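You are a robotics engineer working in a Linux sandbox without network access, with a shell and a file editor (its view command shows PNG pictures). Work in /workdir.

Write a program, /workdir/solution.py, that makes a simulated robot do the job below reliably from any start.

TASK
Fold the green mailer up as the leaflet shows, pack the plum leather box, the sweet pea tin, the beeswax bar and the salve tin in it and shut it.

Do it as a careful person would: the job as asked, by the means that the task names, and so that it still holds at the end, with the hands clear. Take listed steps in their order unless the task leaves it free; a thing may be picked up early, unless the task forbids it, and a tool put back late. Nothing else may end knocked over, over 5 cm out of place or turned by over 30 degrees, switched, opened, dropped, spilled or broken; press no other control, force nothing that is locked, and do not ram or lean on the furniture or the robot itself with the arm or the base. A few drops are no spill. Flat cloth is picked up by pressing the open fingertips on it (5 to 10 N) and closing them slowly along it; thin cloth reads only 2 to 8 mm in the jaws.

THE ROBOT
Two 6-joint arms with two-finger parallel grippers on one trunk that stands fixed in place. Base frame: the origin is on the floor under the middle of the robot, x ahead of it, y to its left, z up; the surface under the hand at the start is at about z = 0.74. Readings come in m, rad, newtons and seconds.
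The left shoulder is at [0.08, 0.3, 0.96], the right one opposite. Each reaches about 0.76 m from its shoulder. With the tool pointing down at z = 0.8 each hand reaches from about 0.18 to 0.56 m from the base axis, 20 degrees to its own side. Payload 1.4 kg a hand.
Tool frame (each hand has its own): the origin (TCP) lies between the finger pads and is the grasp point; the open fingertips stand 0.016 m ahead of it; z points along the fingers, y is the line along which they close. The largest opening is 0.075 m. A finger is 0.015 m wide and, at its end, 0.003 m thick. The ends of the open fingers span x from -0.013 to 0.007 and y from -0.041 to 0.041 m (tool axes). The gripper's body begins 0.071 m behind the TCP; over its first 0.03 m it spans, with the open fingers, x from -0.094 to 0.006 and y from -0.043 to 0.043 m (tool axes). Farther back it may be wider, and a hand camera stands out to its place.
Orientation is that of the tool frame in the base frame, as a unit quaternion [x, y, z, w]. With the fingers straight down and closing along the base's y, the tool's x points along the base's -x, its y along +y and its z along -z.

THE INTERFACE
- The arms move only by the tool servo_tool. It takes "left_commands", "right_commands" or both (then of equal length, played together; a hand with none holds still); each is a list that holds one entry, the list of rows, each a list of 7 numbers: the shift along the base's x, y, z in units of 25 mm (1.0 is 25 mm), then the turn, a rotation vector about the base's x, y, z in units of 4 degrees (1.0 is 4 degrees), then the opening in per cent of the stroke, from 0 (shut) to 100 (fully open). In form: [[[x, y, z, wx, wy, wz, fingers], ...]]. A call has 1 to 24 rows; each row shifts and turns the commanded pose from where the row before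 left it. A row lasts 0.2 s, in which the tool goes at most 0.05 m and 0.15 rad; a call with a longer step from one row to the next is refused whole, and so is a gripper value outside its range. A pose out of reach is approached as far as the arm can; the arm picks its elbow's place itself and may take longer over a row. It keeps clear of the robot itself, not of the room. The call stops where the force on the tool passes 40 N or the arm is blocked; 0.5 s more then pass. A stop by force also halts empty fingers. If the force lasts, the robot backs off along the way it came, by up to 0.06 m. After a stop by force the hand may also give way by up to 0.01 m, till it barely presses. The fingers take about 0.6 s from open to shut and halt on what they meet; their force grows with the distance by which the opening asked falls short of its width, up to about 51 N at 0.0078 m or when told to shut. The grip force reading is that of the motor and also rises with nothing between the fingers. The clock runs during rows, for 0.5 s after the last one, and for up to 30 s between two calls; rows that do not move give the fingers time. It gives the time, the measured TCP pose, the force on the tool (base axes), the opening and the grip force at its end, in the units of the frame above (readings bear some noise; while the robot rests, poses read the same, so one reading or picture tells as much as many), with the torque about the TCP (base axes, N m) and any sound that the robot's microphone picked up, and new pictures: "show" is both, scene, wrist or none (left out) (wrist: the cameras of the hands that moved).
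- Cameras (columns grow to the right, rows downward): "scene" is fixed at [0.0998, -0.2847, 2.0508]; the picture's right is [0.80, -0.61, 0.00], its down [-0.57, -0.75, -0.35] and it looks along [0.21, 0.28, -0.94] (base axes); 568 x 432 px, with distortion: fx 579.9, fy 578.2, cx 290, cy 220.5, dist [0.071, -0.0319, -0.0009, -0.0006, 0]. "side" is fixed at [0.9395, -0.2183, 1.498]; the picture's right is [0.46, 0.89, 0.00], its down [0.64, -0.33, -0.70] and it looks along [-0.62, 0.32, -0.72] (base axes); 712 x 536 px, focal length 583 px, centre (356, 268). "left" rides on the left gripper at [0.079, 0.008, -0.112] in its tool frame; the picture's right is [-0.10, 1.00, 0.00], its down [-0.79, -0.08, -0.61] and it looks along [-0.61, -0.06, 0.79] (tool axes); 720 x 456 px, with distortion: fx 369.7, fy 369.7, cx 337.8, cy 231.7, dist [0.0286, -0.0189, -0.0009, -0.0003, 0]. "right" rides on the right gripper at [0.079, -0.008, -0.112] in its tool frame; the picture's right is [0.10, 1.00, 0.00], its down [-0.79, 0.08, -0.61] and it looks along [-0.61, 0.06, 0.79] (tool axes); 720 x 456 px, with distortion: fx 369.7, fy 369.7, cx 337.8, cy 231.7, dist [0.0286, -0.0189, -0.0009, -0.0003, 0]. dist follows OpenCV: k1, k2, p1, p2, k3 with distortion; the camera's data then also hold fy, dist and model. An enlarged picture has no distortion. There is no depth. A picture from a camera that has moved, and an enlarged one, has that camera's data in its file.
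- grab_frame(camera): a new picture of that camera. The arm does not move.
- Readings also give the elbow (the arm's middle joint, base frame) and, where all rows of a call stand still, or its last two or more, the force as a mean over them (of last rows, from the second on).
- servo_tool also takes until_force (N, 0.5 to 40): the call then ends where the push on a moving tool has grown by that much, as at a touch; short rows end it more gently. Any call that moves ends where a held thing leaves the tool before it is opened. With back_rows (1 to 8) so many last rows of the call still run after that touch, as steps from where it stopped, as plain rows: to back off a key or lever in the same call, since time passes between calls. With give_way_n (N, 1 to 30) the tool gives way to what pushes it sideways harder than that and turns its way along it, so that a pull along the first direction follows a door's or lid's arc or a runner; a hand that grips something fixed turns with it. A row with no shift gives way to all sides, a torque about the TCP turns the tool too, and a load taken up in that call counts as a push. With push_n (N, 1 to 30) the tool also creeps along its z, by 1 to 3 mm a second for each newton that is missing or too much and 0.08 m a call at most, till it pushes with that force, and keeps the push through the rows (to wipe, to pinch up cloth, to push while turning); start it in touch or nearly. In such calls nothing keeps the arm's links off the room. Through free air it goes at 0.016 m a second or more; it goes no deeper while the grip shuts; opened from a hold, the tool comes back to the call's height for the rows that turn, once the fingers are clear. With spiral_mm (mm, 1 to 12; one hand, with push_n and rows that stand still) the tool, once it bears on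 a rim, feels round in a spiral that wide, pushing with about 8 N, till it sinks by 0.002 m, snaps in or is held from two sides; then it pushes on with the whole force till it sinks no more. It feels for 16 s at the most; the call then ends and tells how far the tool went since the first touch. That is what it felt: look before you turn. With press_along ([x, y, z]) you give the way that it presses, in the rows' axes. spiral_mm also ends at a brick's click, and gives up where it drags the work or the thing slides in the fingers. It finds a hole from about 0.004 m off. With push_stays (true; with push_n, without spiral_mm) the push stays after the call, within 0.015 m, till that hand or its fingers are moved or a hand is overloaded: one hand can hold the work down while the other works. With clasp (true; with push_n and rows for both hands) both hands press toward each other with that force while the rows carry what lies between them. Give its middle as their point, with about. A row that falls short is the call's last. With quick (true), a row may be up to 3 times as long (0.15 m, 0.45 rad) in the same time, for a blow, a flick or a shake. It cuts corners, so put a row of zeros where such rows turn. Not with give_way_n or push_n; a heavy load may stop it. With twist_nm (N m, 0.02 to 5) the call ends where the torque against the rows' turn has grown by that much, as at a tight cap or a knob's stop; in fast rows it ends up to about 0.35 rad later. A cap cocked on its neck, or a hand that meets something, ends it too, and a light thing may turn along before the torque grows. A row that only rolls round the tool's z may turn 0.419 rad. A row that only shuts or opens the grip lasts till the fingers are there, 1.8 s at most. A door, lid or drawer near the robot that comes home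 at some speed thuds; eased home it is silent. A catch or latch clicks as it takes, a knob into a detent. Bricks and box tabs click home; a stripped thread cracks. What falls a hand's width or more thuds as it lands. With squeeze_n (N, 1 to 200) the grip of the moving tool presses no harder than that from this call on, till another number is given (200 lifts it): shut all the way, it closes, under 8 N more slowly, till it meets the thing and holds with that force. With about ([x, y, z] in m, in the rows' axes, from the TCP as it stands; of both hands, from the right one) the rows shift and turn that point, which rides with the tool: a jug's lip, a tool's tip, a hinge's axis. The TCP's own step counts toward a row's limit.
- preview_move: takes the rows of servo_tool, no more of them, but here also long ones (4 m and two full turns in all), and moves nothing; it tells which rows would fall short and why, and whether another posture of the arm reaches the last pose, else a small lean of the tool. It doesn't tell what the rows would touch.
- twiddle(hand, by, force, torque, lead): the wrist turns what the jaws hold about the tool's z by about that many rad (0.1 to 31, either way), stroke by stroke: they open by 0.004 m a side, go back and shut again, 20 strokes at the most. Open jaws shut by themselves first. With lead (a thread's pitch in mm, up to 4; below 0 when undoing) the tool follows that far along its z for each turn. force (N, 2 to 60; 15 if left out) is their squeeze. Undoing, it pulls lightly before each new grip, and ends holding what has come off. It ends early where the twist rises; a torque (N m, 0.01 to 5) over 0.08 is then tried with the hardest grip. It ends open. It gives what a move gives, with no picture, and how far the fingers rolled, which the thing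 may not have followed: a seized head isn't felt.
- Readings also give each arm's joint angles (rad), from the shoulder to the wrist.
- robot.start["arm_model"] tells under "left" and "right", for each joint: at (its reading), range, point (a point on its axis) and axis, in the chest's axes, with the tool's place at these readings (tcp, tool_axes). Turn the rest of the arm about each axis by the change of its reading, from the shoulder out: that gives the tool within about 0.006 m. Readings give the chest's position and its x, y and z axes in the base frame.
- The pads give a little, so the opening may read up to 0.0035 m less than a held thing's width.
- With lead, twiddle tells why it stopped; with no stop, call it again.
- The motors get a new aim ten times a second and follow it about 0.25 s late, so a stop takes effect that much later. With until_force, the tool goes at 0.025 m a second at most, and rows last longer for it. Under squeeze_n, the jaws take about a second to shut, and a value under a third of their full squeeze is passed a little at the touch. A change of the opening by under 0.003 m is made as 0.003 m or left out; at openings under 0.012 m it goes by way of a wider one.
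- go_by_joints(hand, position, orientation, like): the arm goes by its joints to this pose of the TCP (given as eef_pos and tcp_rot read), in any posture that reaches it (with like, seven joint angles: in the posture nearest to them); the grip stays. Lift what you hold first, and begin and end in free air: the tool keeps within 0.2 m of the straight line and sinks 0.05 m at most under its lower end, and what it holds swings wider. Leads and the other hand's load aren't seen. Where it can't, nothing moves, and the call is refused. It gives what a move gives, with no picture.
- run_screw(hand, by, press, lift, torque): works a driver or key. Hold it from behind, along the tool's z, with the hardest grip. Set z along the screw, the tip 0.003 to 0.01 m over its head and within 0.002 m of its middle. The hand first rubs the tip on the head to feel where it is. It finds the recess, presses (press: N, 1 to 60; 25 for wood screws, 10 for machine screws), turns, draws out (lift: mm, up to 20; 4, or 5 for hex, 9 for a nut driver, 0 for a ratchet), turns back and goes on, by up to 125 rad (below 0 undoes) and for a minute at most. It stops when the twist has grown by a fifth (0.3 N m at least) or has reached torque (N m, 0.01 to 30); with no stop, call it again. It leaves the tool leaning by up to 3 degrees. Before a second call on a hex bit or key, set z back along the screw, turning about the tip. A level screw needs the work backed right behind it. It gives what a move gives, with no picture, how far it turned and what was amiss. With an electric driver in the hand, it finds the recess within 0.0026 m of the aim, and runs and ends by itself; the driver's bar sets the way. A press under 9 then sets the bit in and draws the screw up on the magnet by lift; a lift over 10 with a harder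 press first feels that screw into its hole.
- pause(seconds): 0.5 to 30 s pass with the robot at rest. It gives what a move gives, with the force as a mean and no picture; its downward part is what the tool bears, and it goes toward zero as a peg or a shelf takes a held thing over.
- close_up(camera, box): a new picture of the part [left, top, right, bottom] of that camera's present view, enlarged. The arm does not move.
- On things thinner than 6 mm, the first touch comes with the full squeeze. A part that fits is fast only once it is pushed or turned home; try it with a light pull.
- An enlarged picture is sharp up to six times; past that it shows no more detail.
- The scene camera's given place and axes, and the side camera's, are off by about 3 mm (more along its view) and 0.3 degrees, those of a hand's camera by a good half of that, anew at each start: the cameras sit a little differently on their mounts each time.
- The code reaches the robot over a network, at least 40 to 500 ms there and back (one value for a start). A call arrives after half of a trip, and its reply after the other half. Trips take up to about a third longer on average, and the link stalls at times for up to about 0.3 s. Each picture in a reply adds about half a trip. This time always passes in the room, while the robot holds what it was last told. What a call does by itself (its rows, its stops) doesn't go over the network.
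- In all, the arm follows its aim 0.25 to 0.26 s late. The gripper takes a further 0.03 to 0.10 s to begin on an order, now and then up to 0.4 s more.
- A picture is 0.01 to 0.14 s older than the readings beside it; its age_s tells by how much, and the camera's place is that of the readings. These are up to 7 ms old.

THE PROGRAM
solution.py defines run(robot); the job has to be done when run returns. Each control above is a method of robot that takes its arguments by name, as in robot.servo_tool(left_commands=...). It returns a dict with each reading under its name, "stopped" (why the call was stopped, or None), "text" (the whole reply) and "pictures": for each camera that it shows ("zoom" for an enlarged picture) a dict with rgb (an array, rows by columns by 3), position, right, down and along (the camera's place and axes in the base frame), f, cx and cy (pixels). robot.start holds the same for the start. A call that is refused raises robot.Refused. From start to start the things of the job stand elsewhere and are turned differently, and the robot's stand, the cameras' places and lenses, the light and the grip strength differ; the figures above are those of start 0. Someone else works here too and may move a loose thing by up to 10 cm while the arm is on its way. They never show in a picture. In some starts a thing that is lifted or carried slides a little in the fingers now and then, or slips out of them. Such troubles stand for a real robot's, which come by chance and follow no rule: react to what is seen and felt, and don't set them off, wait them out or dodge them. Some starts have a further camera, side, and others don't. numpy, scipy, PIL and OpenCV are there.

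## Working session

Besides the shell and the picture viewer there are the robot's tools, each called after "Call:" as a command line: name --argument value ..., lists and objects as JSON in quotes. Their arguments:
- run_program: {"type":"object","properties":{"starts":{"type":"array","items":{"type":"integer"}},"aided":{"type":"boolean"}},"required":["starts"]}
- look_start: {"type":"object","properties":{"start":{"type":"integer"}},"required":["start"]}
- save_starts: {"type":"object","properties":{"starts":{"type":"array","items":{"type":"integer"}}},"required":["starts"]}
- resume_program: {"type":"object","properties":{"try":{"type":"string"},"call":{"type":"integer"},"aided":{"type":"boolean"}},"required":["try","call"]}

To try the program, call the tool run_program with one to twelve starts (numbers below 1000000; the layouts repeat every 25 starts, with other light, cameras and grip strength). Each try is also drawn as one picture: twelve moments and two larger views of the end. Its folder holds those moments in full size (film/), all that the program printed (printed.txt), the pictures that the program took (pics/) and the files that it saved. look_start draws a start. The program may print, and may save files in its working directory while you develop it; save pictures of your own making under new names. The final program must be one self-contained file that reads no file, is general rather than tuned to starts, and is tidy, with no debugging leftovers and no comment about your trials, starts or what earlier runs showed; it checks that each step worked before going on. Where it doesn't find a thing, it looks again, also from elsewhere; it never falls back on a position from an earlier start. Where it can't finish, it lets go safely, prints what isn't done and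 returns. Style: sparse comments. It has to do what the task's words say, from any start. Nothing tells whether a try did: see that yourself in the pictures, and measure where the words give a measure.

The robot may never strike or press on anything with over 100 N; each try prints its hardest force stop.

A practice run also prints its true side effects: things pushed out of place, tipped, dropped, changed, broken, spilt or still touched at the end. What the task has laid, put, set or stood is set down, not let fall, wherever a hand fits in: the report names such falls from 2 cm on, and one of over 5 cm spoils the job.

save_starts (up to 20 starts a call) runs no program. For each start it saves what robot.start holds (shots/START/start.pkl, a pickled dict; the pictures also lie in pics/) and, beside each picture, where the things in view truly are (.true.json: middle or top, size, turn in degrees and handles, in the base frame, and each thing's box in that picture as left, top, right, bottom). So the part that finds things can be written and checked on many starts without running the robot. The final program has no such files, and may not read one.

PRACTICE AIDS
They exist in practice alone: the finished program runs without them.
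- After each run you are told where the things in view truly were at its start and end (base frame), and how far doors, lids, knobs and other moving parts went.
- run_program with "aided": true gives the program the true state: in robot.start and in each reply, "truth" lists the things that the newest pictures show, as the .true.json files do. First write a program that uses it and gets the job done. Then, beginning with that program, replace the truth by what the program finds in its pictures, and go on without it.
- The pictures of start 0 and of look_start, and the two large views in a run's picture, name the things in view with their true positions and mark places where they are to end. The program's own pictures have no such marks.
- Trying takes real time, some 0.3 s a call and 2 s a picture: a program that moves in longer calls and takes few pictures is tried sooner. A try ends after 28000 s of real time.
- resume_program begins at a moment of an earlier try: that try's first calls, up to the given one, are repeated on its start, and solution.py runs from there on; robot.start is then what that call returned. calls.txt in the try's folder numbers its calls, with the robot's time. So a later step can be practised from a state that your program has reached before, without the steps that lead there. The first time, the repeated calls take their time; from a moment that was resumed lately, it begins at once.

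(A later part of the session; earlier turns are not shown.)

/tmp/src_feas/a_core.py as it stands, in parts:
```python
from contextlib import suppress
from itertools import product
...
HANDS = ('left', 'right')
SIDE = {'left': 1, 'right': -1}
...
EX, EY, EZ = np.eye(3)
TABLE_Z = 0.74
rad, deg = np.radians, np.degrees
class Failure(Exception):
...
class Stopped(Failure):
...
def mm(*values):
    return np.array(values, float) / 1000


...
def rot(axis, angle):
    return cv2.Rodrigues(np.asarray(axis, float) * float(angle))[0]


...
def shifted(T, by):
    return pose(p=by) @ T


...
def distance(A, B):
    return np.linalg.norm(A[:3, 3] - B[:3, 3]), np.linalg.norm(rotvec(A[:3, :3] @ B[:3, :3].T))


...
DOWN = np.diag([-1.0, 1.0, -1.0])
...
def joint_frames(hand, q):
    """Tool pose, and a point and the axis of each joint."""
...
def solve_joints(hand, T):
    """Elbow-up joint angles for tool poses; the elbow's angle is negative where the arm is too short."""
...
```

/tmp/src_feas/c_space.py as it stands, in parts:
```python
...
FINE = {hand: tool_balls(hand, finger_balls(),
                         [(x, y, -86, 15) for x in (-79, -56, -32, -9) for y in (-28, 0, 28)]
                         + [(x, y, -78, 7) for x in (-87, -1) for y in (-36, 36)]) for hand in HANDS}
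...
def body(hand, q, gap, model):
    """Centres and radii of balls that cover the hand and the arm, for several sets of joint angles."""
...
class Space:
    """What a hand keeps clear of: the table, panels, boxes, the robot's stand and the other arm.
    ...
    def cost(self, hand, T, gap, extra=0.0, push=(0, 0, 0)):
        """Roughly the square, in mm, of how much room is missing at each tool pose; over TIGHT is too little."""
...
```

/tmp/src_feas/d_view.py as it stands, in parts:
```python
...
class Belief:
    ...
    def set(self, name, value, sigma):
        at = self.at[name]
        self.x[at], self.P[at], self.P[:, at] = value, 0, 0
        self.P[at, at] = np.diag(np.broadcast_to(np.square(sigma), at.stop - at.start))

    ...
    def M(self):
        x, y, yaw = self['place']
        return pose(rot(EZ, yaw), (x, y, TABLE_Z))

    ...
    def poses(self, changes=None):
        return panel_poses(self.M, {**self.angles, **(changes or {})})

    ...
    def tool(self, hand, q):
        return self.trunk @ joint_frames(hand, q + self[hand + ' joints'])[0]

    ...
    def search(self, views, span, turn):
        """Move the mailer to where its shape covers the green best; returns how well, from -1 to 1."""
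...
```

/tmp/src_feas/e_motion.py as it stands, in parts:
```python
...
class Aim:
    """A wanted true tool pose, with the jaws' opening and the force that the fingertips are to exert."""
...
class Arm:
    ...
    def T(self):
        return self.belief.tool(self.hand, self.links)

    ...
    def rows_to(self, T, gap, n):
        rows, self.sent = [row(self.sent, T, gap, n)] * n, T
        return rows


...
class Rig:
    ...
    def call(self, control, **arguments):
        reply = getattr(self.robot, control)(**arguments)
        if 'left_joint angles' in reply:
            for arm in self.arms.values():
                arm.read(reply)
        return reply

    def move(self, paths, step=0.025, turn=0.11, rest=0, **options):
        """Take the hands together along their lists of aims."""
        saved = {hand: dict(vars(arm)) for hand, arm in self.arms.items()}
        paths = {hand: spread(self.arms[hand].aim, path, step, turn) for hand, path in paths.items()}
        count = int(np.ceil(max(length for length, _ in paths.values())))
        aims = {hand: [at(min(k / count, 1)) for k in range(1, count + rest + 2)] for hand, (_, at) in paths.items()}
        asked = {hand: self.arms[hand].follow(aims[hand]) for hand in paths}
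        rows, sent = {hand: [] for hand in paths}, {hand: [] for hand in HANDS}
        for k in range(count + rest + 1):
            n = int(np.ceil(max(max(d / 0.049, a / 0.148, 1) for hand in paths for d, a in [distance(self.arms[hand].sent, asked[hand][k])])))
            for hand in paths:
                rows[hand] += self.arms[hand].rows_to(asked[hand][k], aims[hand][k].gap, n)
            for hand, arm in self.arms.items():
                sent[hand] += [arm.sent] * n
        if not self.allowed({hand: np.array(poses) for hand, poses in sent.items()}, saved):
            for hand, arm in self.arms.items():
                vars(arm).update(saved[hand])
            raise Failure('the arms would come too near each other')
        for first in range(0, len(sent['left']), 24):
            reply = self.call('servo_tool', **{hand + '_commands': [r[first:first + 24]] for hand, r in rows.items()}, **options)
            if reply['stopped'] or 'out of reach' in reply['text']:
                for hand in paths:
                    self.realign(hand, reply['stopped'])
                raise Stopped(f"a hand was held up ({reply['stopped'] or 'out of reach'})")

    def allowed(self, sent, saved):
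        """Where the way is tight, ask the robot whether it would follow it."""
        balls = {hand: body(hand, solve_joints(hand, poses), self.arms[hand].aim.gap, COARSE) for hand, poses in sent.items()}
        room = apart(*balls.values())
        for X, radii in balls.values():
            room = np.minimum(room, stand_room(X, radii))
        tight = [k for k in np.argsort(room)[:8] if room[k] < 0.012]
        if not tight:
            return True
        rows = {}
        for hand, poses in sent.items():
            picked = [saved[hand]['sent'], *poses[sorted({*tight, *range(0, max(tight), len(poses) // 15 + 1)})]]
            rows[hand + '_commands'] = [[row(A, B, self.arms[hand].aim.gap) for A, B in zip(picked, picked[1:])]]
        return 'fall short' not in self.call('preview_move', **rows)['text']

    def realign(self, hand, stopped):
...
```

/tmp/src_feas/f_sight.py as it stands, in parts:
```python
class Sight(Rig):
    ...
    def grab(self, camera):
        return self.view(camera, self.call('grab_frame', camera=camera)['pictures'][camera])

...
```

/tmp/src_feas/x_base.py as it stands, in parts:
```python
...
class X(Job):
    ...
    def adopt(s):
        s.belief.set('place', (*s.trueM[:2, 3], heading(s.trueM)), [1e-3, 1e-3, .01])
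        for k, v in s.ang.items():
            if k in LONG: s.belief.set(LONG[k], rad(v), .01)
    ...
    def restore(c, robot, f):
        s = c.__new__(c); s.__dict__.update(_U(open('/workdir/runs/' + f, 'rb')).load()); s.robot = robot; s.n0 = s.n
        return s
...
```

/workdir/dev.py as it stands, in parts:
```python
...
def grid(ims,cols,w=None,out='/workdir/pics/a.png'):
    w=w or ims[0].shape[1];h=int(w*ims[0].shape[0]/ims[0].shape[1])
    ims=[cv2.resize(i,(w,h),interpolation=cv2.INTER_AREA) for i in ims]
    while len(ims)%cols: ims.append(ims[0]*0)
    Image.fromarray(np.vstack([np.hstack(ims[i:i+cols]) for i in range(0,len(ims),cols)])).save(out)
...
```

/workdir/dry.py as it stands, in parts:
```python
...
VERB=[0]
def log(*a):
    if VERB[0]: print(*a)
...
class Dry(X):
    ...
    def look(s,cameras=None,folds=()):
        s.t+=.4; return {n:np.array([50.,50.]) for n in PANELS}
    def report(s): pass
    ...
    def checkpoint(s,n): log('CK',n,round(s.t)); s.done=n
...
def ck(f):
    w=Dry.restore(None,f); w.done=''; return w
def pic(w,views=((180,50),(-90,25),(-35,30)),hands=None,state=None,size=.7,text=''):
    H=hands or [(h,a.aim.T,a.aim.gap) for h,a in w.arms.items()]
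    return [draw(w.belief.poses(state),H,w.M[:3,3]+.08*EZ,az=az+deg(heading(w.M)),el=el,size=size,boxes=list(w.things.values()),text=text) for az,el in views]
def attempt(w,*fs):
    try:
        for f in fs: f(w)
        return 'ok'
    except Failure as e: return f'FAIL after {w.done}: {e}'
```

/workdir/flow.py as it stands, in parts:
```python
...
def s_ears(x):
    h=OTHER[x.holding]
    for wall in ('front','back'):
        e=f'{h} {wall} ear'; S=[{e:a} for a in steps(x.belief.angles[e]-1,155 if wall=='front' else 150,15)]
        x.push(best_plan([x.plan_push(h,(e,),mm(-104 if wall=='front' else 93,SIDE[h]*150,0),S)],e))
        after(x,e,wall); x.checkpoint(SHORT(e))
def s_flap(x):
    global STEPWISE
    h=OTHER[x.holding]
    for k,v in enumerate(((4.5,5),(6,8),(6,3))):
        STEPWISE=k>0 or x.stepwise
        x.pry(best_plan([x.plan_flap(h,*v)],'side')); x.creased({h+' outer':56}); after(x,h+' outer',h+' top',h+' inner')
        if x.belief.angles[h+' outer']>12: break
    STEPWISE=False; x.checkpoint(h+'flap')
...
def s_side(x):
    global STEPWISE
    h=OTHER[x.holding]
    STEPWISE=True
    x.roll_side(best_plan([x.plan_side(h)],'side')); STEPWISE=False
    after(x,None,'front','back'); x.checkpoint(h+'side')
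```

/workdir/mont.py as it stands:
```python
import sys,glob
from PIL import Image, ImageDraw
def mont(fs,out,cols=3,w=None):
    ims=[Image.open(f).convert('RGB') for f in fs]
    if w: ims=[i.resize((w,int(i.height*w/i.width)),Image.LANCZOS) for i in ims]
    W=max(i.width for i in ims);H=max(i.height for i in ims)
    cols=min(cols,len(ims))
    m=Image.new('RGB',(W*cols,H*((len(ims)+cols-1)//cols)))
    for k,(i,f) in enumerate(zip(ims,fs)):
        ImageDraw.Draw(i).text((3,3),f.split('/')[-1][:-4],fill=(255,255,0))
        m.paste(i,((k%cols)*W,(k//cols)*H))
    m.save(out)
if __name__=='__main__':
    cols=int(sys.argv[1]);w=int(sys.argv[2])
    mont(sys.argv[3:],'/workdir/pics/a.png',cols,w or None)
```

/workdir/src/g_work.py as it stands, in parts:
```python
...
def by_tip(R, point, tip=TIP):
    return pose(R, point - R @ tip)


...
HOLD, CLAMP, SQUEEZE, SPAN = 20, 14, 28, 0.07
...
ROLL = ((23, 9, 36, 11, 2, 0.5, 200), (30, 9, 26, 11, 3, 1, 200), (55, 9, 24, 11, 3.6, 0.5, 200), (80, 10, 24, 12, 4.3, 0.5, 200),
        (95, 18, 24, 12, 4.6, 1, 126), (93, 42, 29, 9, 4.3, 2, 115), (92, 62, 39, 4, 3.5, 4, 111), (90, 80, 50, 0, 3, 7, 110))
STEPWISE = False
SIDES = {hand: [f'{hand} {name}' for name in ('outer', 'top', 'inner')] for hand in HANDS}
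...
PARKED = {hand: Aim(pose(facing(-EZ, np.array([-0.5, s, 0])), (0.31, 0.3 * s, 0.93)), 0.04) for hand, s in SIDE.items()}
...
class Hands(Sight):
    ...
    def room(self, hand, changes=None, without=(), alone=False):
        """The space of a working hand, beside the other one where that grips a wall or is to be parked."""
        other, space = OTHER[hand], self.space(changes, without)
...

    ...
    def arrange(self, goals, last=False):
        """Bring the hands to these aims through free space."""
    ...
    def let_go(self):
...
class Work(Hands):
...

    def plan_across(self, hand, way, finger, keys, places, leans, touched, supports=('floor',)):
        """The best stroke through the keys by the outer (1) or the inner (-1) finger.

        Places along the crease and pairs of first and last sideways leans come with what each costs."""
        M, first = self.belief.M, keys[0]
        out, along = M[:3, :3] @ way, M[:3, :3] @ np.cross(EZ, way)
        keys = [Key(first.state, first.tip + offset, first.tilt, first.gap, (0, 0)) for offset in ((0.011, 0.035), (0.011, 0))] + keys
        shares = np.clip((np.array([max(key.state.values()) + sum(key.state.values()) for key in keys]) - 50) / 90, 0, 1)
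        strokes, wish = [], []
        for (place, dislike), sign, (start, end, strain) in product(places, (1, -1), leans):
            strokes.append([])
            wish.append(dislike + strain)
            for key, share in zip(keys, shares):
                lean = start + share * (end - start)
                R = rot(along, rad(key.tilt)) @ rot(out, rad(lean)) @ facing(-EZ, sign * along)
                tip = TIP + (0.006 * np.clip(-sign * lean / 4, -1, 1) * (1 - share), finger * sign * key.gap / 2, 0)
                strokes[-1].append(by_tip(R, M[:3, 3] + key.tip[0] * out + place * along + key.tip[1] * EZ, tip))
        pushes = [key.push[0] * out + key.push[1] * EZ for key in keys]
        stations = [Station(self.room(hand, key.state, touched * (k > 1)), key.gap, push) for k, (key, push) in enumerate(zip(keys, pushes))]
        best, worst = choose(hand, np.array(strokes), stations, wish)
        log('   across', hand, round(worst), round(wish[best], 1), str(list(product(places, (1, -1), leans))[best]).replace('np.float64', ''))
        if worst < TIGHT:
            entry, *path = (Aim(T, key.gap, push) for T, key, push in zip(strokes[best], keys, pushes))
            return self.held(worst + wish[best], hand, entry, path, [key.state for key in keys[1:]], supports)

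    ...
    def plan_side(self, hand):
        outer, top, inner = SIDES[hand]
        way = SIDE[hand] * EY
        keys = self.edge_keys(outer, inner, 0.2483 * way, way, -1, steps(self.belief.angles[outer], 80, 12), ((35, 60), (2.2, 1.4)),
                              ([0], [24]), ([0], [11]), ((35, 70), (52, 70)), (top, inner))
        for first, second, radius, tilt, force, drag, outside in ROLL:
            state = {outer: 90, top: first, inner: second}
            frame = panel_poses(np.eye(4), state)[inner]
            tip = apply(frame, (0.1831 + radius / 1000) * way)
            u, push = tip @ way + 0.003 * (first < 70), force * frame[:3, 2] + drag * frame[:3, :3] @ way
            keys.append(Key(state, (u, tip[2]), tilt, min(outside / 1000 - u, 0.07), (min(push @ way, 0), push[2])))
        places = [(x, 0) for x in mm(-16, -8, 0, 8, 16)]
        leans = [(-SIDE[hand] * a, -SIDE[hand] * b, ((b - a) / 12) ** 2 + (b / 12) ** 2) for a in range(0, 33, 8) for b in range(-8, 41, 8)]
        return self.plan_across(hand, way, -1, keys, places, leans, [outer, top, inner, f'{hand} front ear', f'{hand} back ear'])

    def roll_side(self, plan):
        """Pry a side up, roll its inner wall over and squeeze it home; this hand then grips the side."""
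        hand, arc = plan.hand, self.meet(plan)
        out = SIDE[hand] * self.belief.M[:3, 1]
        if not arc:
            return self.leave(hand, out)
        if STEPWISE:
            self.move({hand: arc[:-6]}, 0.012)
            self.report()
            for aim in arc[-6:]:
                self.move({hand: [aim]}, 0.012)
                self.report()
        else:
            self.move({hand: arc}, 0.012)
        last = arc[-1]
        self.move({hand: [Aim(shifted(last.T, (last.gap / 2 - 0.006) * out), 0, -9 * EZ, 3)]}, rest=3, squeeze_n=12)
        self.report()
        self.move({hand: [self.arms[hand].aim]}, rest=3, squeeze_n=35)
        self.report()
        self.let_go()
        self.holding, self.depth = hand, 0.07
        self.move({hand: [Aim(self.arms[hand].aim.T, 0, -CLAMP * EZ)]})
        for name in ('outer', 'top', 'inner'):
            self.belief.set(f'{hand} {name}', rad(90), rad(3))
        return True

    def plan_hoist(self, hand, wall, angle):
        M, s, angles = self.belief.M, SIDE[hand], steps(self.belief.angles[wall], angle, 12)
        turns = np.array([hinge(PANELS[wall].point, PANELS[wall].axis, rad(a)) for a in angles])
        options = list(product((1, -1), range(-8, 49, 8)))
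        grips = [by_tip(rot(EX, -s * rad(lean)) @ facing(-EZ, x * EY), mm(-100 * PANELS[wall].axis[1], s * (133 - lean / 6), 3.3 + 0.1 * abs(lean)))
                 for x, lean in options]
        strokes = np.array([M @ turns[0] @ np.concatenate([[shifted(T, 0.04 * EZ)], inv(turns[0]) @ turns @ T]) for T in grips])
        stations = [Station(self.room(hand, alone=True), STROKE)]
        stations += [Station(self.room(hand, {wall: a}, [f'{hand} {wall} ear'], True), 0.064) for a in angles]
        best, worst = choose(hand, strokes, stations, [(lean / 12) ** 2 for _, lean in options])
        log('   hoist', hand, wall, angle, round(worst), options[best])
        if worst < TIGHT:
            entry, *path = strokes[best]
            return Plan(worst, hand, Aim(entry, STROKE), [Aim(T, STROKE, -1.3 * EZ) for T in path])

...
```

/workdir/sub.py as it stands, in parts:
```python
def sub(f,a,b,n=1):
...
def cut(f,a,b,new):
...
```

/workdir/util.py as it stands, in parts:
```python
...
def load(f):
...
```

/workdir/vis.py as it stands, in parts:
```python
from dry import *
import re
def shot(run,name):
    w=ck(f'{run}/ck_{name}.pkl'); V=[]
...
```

```bash
cd /workdir; cat > t9.py <<'E'
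from dry import *
w=ck('031_start22/ck_raise.pkl'); w.adopt()
D=pickle.load(open('runs/032_start22/data.pkl','rb'))
for d in D[3:]:
    h=d['h']; T=w.belief.tool(h,d['q']); X,r=body(h,solve_joints(h,T),.07,FINE); X=X[0]
    out=[]
    for n in ('lid','right wing','tuck','back'):
        sp=Space({n:w.belief.poses()[n]}); room=sp.room(X,np.full(len(X),1.))-r; room[X[:,2]-TABLE_Z-r<=room+1e-9]=1; k=room.argmin(); out.append((n,round(room[k]*1000),int(k-len(X))))
    print(d['n'],out,(w.M[:3,:3].T@T[:3,:3]).T.round(2).tolist())
E
python3 t9.py; python3 mont.py 3 520 runs/032_start22/pics/{193,195,197,199,201,204}_zoom.png
```

```text
159 [('lid', 32, -48), ('right wing', 29, -47), ('tuck', 31, -38), ('back', 74, -77)] [[-0.95, 0.05, -0.3], [-0.03, 0.97, 0.25], [0.31, 0.25, -0.92]]
161 [('lid', 30, -38), ('right wing', 26, -47), ('tuck', 30, -38), ('back', 68, -77)] [[-0.95, 0.06, -0.3], [-0.02, 0.97, 0.25], [0.31, 0.25, -0.92]]
163 [('lid', 29, -38), ('right wing', 25, -47), ('tuck', 31, -23), ('back', 62, -67)] [[-0.95, 0.06, -0.3], [-0.02, 0.97, 0.26], [0.3, 0.25, -0.92]]
165 [('lid', 27, -38), ('right wing', 23, -37), ('tuck', 25, -12), ('back', 58, -57)] [[-0.95, 0.06, -0.3], [-0.01, 0.97, 0.24], [0.31, 0.23, -0.92]]
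167 [('lid', 27, -38), ('right wing', 24, -37), ('tuck', 22, -12), ('back', 54, -57)] [[-0.95, 0.05, -0.31], [-0.01, 0.98, 0.18], [0.31, 0.17, -0.94]]
169 [('lid', 27, -38), ('right wing', 25, -37), ('tuck', 20, -12), ('back', 49, -57)] [[-0.95, 0.02, -0.3], [-0.0, 1.0, 0.07], [0.3, 0.07, -0.95]]
171 [('lid', 26, -38), ('right wing', 25, -37), ('tuck', 20, -12), ('back', 47, -58)] [[-0.95, 0.0, -0.3], [0.0, 1.0, 0.01], [0.3, 0.01, -0.95]]
```

View /workdir/pics/a.png

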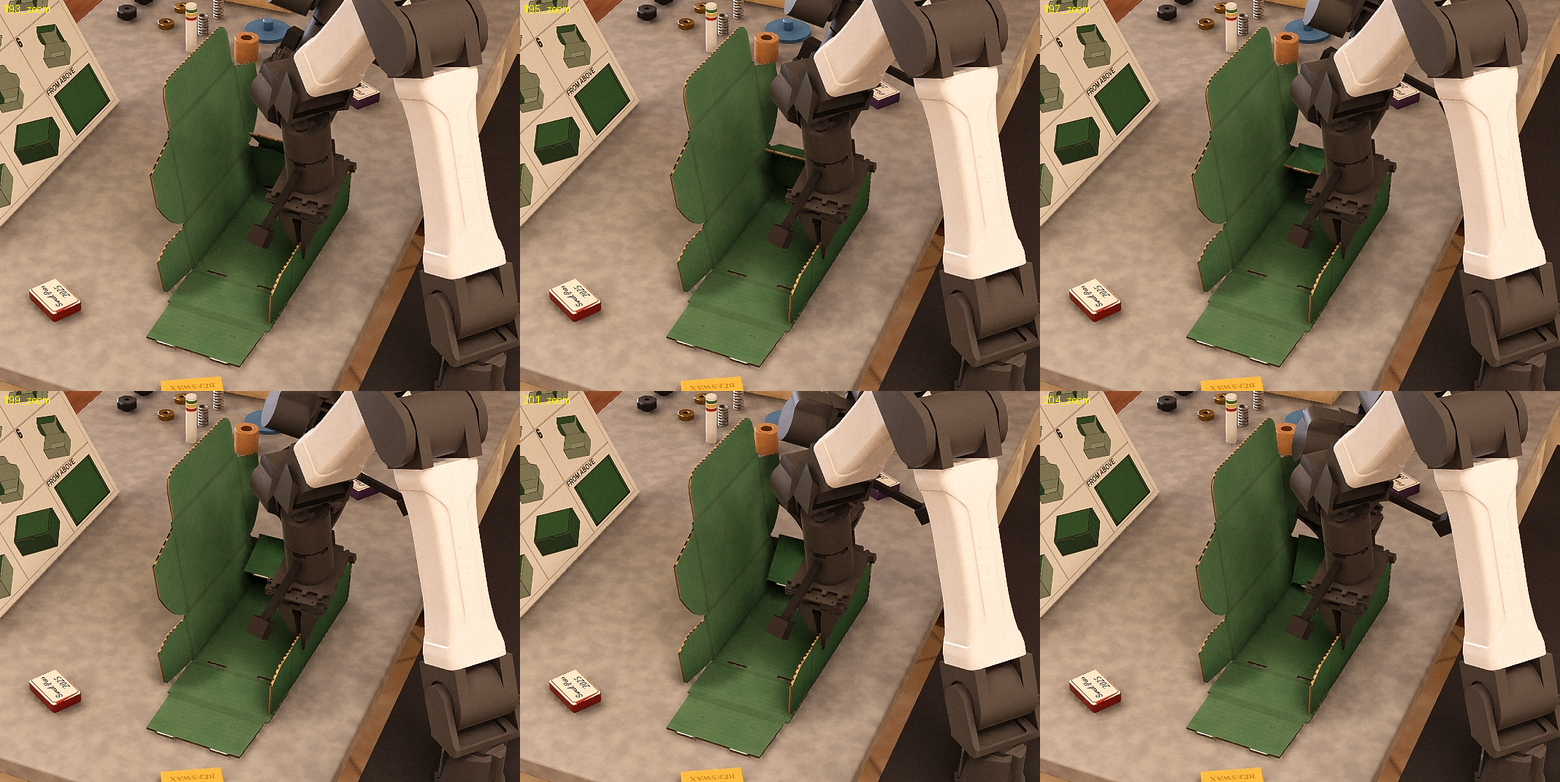

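```bash
cd /workdir; python3 - <<'E'
from sub import *
cut('src/e_motion.py',"        rows, sent = {hand: [] for hand in paths}","    def allowed(self",'''        gaps = {hand: [aim.gap for aim in aims[hand]] for hand in paths}
        rows, sent, _ = self.cut_up(asked, gaps)
        if not self.allowed(sent, saved):
            for hand, arm in self.arms.items():
                vars(arm).update(saved[hand])
            raise Failure('the arms would come too near each other')
        done = 0
        while done < len(sent['left']):
            reply = self.call('servo_tool', **{hand + '_commands': [r[done:done + 24]] for hand, r in rows.items()}, **options)
            if not carrying and 'left the tool' in (reply['stopped'] or ''):
                done = min(done + int(re.search(r'\\d+', reply['stopped'])[0]), len(sent['left']) - 1)
                for hand in paths:
                    self.arms[hand].sent = joint_frames(hand, self.arms[hand].q)[0]
                rows, sent, gaps = self.cut_up({hand: sent[hand][done:] for hand in paths}, {hand: _[hand][done:] for hand in paths})
                done = 0
            elif reply['stopped'] or 'out of reach' in reply['text']:
                for hand in paths:
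                    self.realign(hand, reply['stopped'])
                raise Stopped(f"a hand was held up ({reply['stopped'] or 'out of reach'})")
            else:
                done += 24

    def cut_up(self, asked, gaps):
        """Rows that are short enough, with the poses and openings that they lead to."""
        rows, sent, openings = {hand: [] for hand in asked}, {hand: [] for hand in HANDS}, {hand: [] for hand in asked}
        for k in range(max(map(len, asked.values()))):
            n = int(np.ceil(max(max(d / 0.049, a / 0.148, 1) for hand in asked for d, a in [distance(self.arms[hand].sent, asked[hand][k])])))
            for hand in asked:
                rows[hand] += self.arms[hand].rows_to(asked[hand][k], gaps[hand][k], n)
                openings[hand] += [gaps[hand][k]] * n
            for hand, arm in self.arms.items():
                sent[hand] += [arm.sent] * n
        return rows, {hand: np.array(poses) for hand, poses in sent.items()}, openings

''')
sub('src/e_motion.py',"""        gaps = {hand: [aim.gap for aim in aims[hand]] for hand in paths}
        rows, sent, _ = self.cut_up(asked, gaps)""","""        rows, sent, gaps = self.cut_up(asked, {hand: [aim.gap for aim in aims[hand]] for hand in paths})""")
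sub('src/e_motion.py',"{hand: _[hand][done:] for hand in paths}","{hand: gaps[hand][done:] for hand in paths}")
sub('src/e_motion.py',"rest=0, **options","rest=0, carrying=False, **options")
sub('src/a_core.py',"from contextlib import suppress","import re\nfrom contextlib import suppress")
cut('src/g_work.py',"        last = arc[-1]\n        self.move({hand: [Aim(shifted(last.T","    def plan_hoist","""        return self.seat(hand)

    def seat(self, hand):
        \"\"\"Lean the jaws along the rolled side till the palm presses its top down, and squeeze the tabs home.\"\"\"
        M = self.belief.M

        def astride(x, z):
            return M @ by_tip(rot(EY, rad(-48)) @ DOWN, mm(x, SIDE[hand] * 103.5, z))

        log('   seat', self.room(hand, {f: 90 for f in SIDES[hand]}, SIDES[hand] + [f'{hand} front ear', f'{hand} back ear']).cost(hand, np.array([astride(20, 28), astride(20, 17)]), 0.014))
        self.move({hand: [Aim(astride(20, 29), 0.015)]}, 0.008, 0.07)
        self.report()
        for f in (4, 12, 22):
            self.move({hand: [Aim(astride(20, 17), 0.015, -f * EZ)]}, 0.005, rest=1)
            self.report()
        self.move({hand: [Aim(astride(20, 17), 0, -22 * EZ)]}, rest=3, squeeze_n=12)
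        self.report()
        self.move({hand: [Aim(astride(20, 17), 0, -22 * EZ)]}, rest=3, squeeze_n=30)
        self.report()
        self.move({hand: [Aim(astride(20, 17), 0.04, -2 * EZ)]}, rest=1, squeeze_n=200)
        self.report()
        self.move({hand: [Aim(astride(20, 29), 0.04)]}, rest=1)
        self.report()
        self.move({hand: [Aim(astride(20, 29), 0)]}, rest=3, squeeze_n=30)
        self.let_go()
        self.holding, self.depth = hand, 0.085
        self.move({hand: [Aim(self.arms[hand].aim.T, 0, -CLAMP * EZ)]})
        for name in SIDES[hand]:
            self.belief.set(name, rad(90), rad(3))
        return True

""")
sub('src/g_work.py',"""            self.move({hand: arc[:-6]}, 0.012)
            self.report()
            for aim in arc[-6:]:
                self.move({hand: [aim]}, 0.012)
                self.report()
""","""            self.move({hand: arc[:-5]}, 0.012)
            for aim in arc[-5:]:
                self.move({hand: [aim]}, 0.012)
                self.grab(hand)
                self.report()
""")
sub('src/g_work.py',"def plan_across(self, hand, way, finger, keys, places, leans, touched, supports=('floor',)):","def plan_across(self, hand, way, finger, keys, places, leans, touched, supports=('floor',), signs=(1, -1)):")
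sub('src/g_work.py',"in product(places, (1, -1), leans):","in product(places, signs, leans):")
sub('src/g_work.py',"list(product(places, (1, -1), leans))","list(product(places, signs, leans))")
sub('src/g_work.py',"f'{hand} front ear', f'{hand} back ear'])\n\n    def roll","f'{hand} front ear', f'{hand} back ear'], signs=[SIDE[hand]])\n\n    def roll")
sub('src/g_work.py',"((b - a) / 12) ** 2 + (b / 12) ** 2) for a in range(0, 33, 8) for b in range(-8, 41, 8)]","((b - a) / 12) ** 2 + ((b - 32) / 12) ** 2) for a in range(0, 33, 8) for b in range(8, 41, 8)]")
sub('src/g_work.py',"(92, 62, 39, 4, 3.5, 4, 111), (90, 80, 50, 0, 3, 7, 110))","(92, 62, 36, 4, 3.5, 2, 111), (90, 80, 42, 0, 3, 2, 110))")
E
cat > exp.py <<'E'
@guard
def run(robot):
    x=X.restore(robot,'031_start22/ck_raise.pkl'); x.adopt()
    s_side(x)
    if x.ang['Rtop']<78: return
    s_ears(x); s_flap(x); s_side(x)
    x.let_go(); x.arrange(PARKED); x.look(); x.checkpoint('box')
E
./mk.sh flow.py exp.py; cat > t9.py <<'E'
from dry import *
VERB[0]=1
w=ck('031_start22/ck_raise.pkl'); w.adopt(); w.grab=lambda h:0
print(attempt(w,s_side)); grid(pic(w,views=((90,10),(180,40),(-40,30)),size=.5),3)
E
python3 t9.py
```

```text
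   across right 0 0.4 (((0.008), 0), -1, (24, 24, 0.4444444444444444))
   seat [0. 0.]
CK rightside 334
ok
```

View /workdir/pics/a.png

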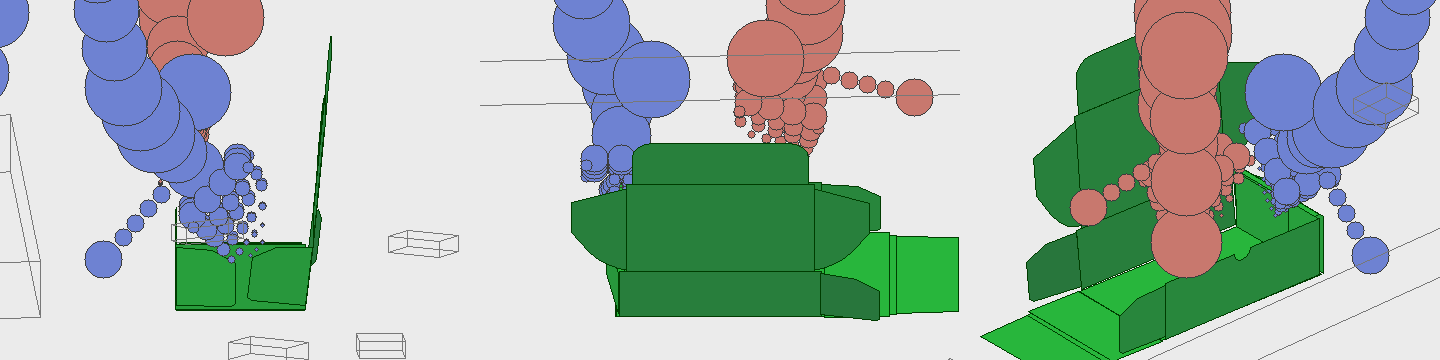

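```bash
cd /workdir; ls; cat exp.py; wc -l src/*.py flow.py
```

```text
__pycache__
blank.py
cal1.pkl
cal1.py
cal2.py
cal3.pkl
cal3.py
cal4.py
cal5.py
cal6.py
cal7.py
dev.py
dry.py
exp.py
feas.py
feas.txt
flow.py
geo.py
grip.py
ident.py
kin.py
last.sh
lg.sh
log.txt
ls_truth.py
mk.sh
mont.py
old
pics
plate.py
runs
shots
solution.py
src
start0
sub.py
t1.py
t2.py
t3.py
t4.py
t5.py
t6.py
t7.py
t8.py
t9.py
util.py
vis.py
@guard
def run(robot):
    x=X.restore(robot,'031_start22/ck_raise.pkl'); x.adopt()
    s_side(x)
    if x.ang['Rtop']<78: return
    s_ears(x); s_flap(x); s_side(x)
    x.let_go(); x.arrange(PARKED); x.look(); x.checkpoint('box')
  141 src/a_core.py
   90 src/b_model.py
  245 src/c_space.py
  325 src/d_view.py
  190 src/e_motion.py
   36 src/f_sight.py
  473 src/g_work.py
   41 src/h_job.py
   97 src/x_base.py
   59 flow.py
 1697 total
```

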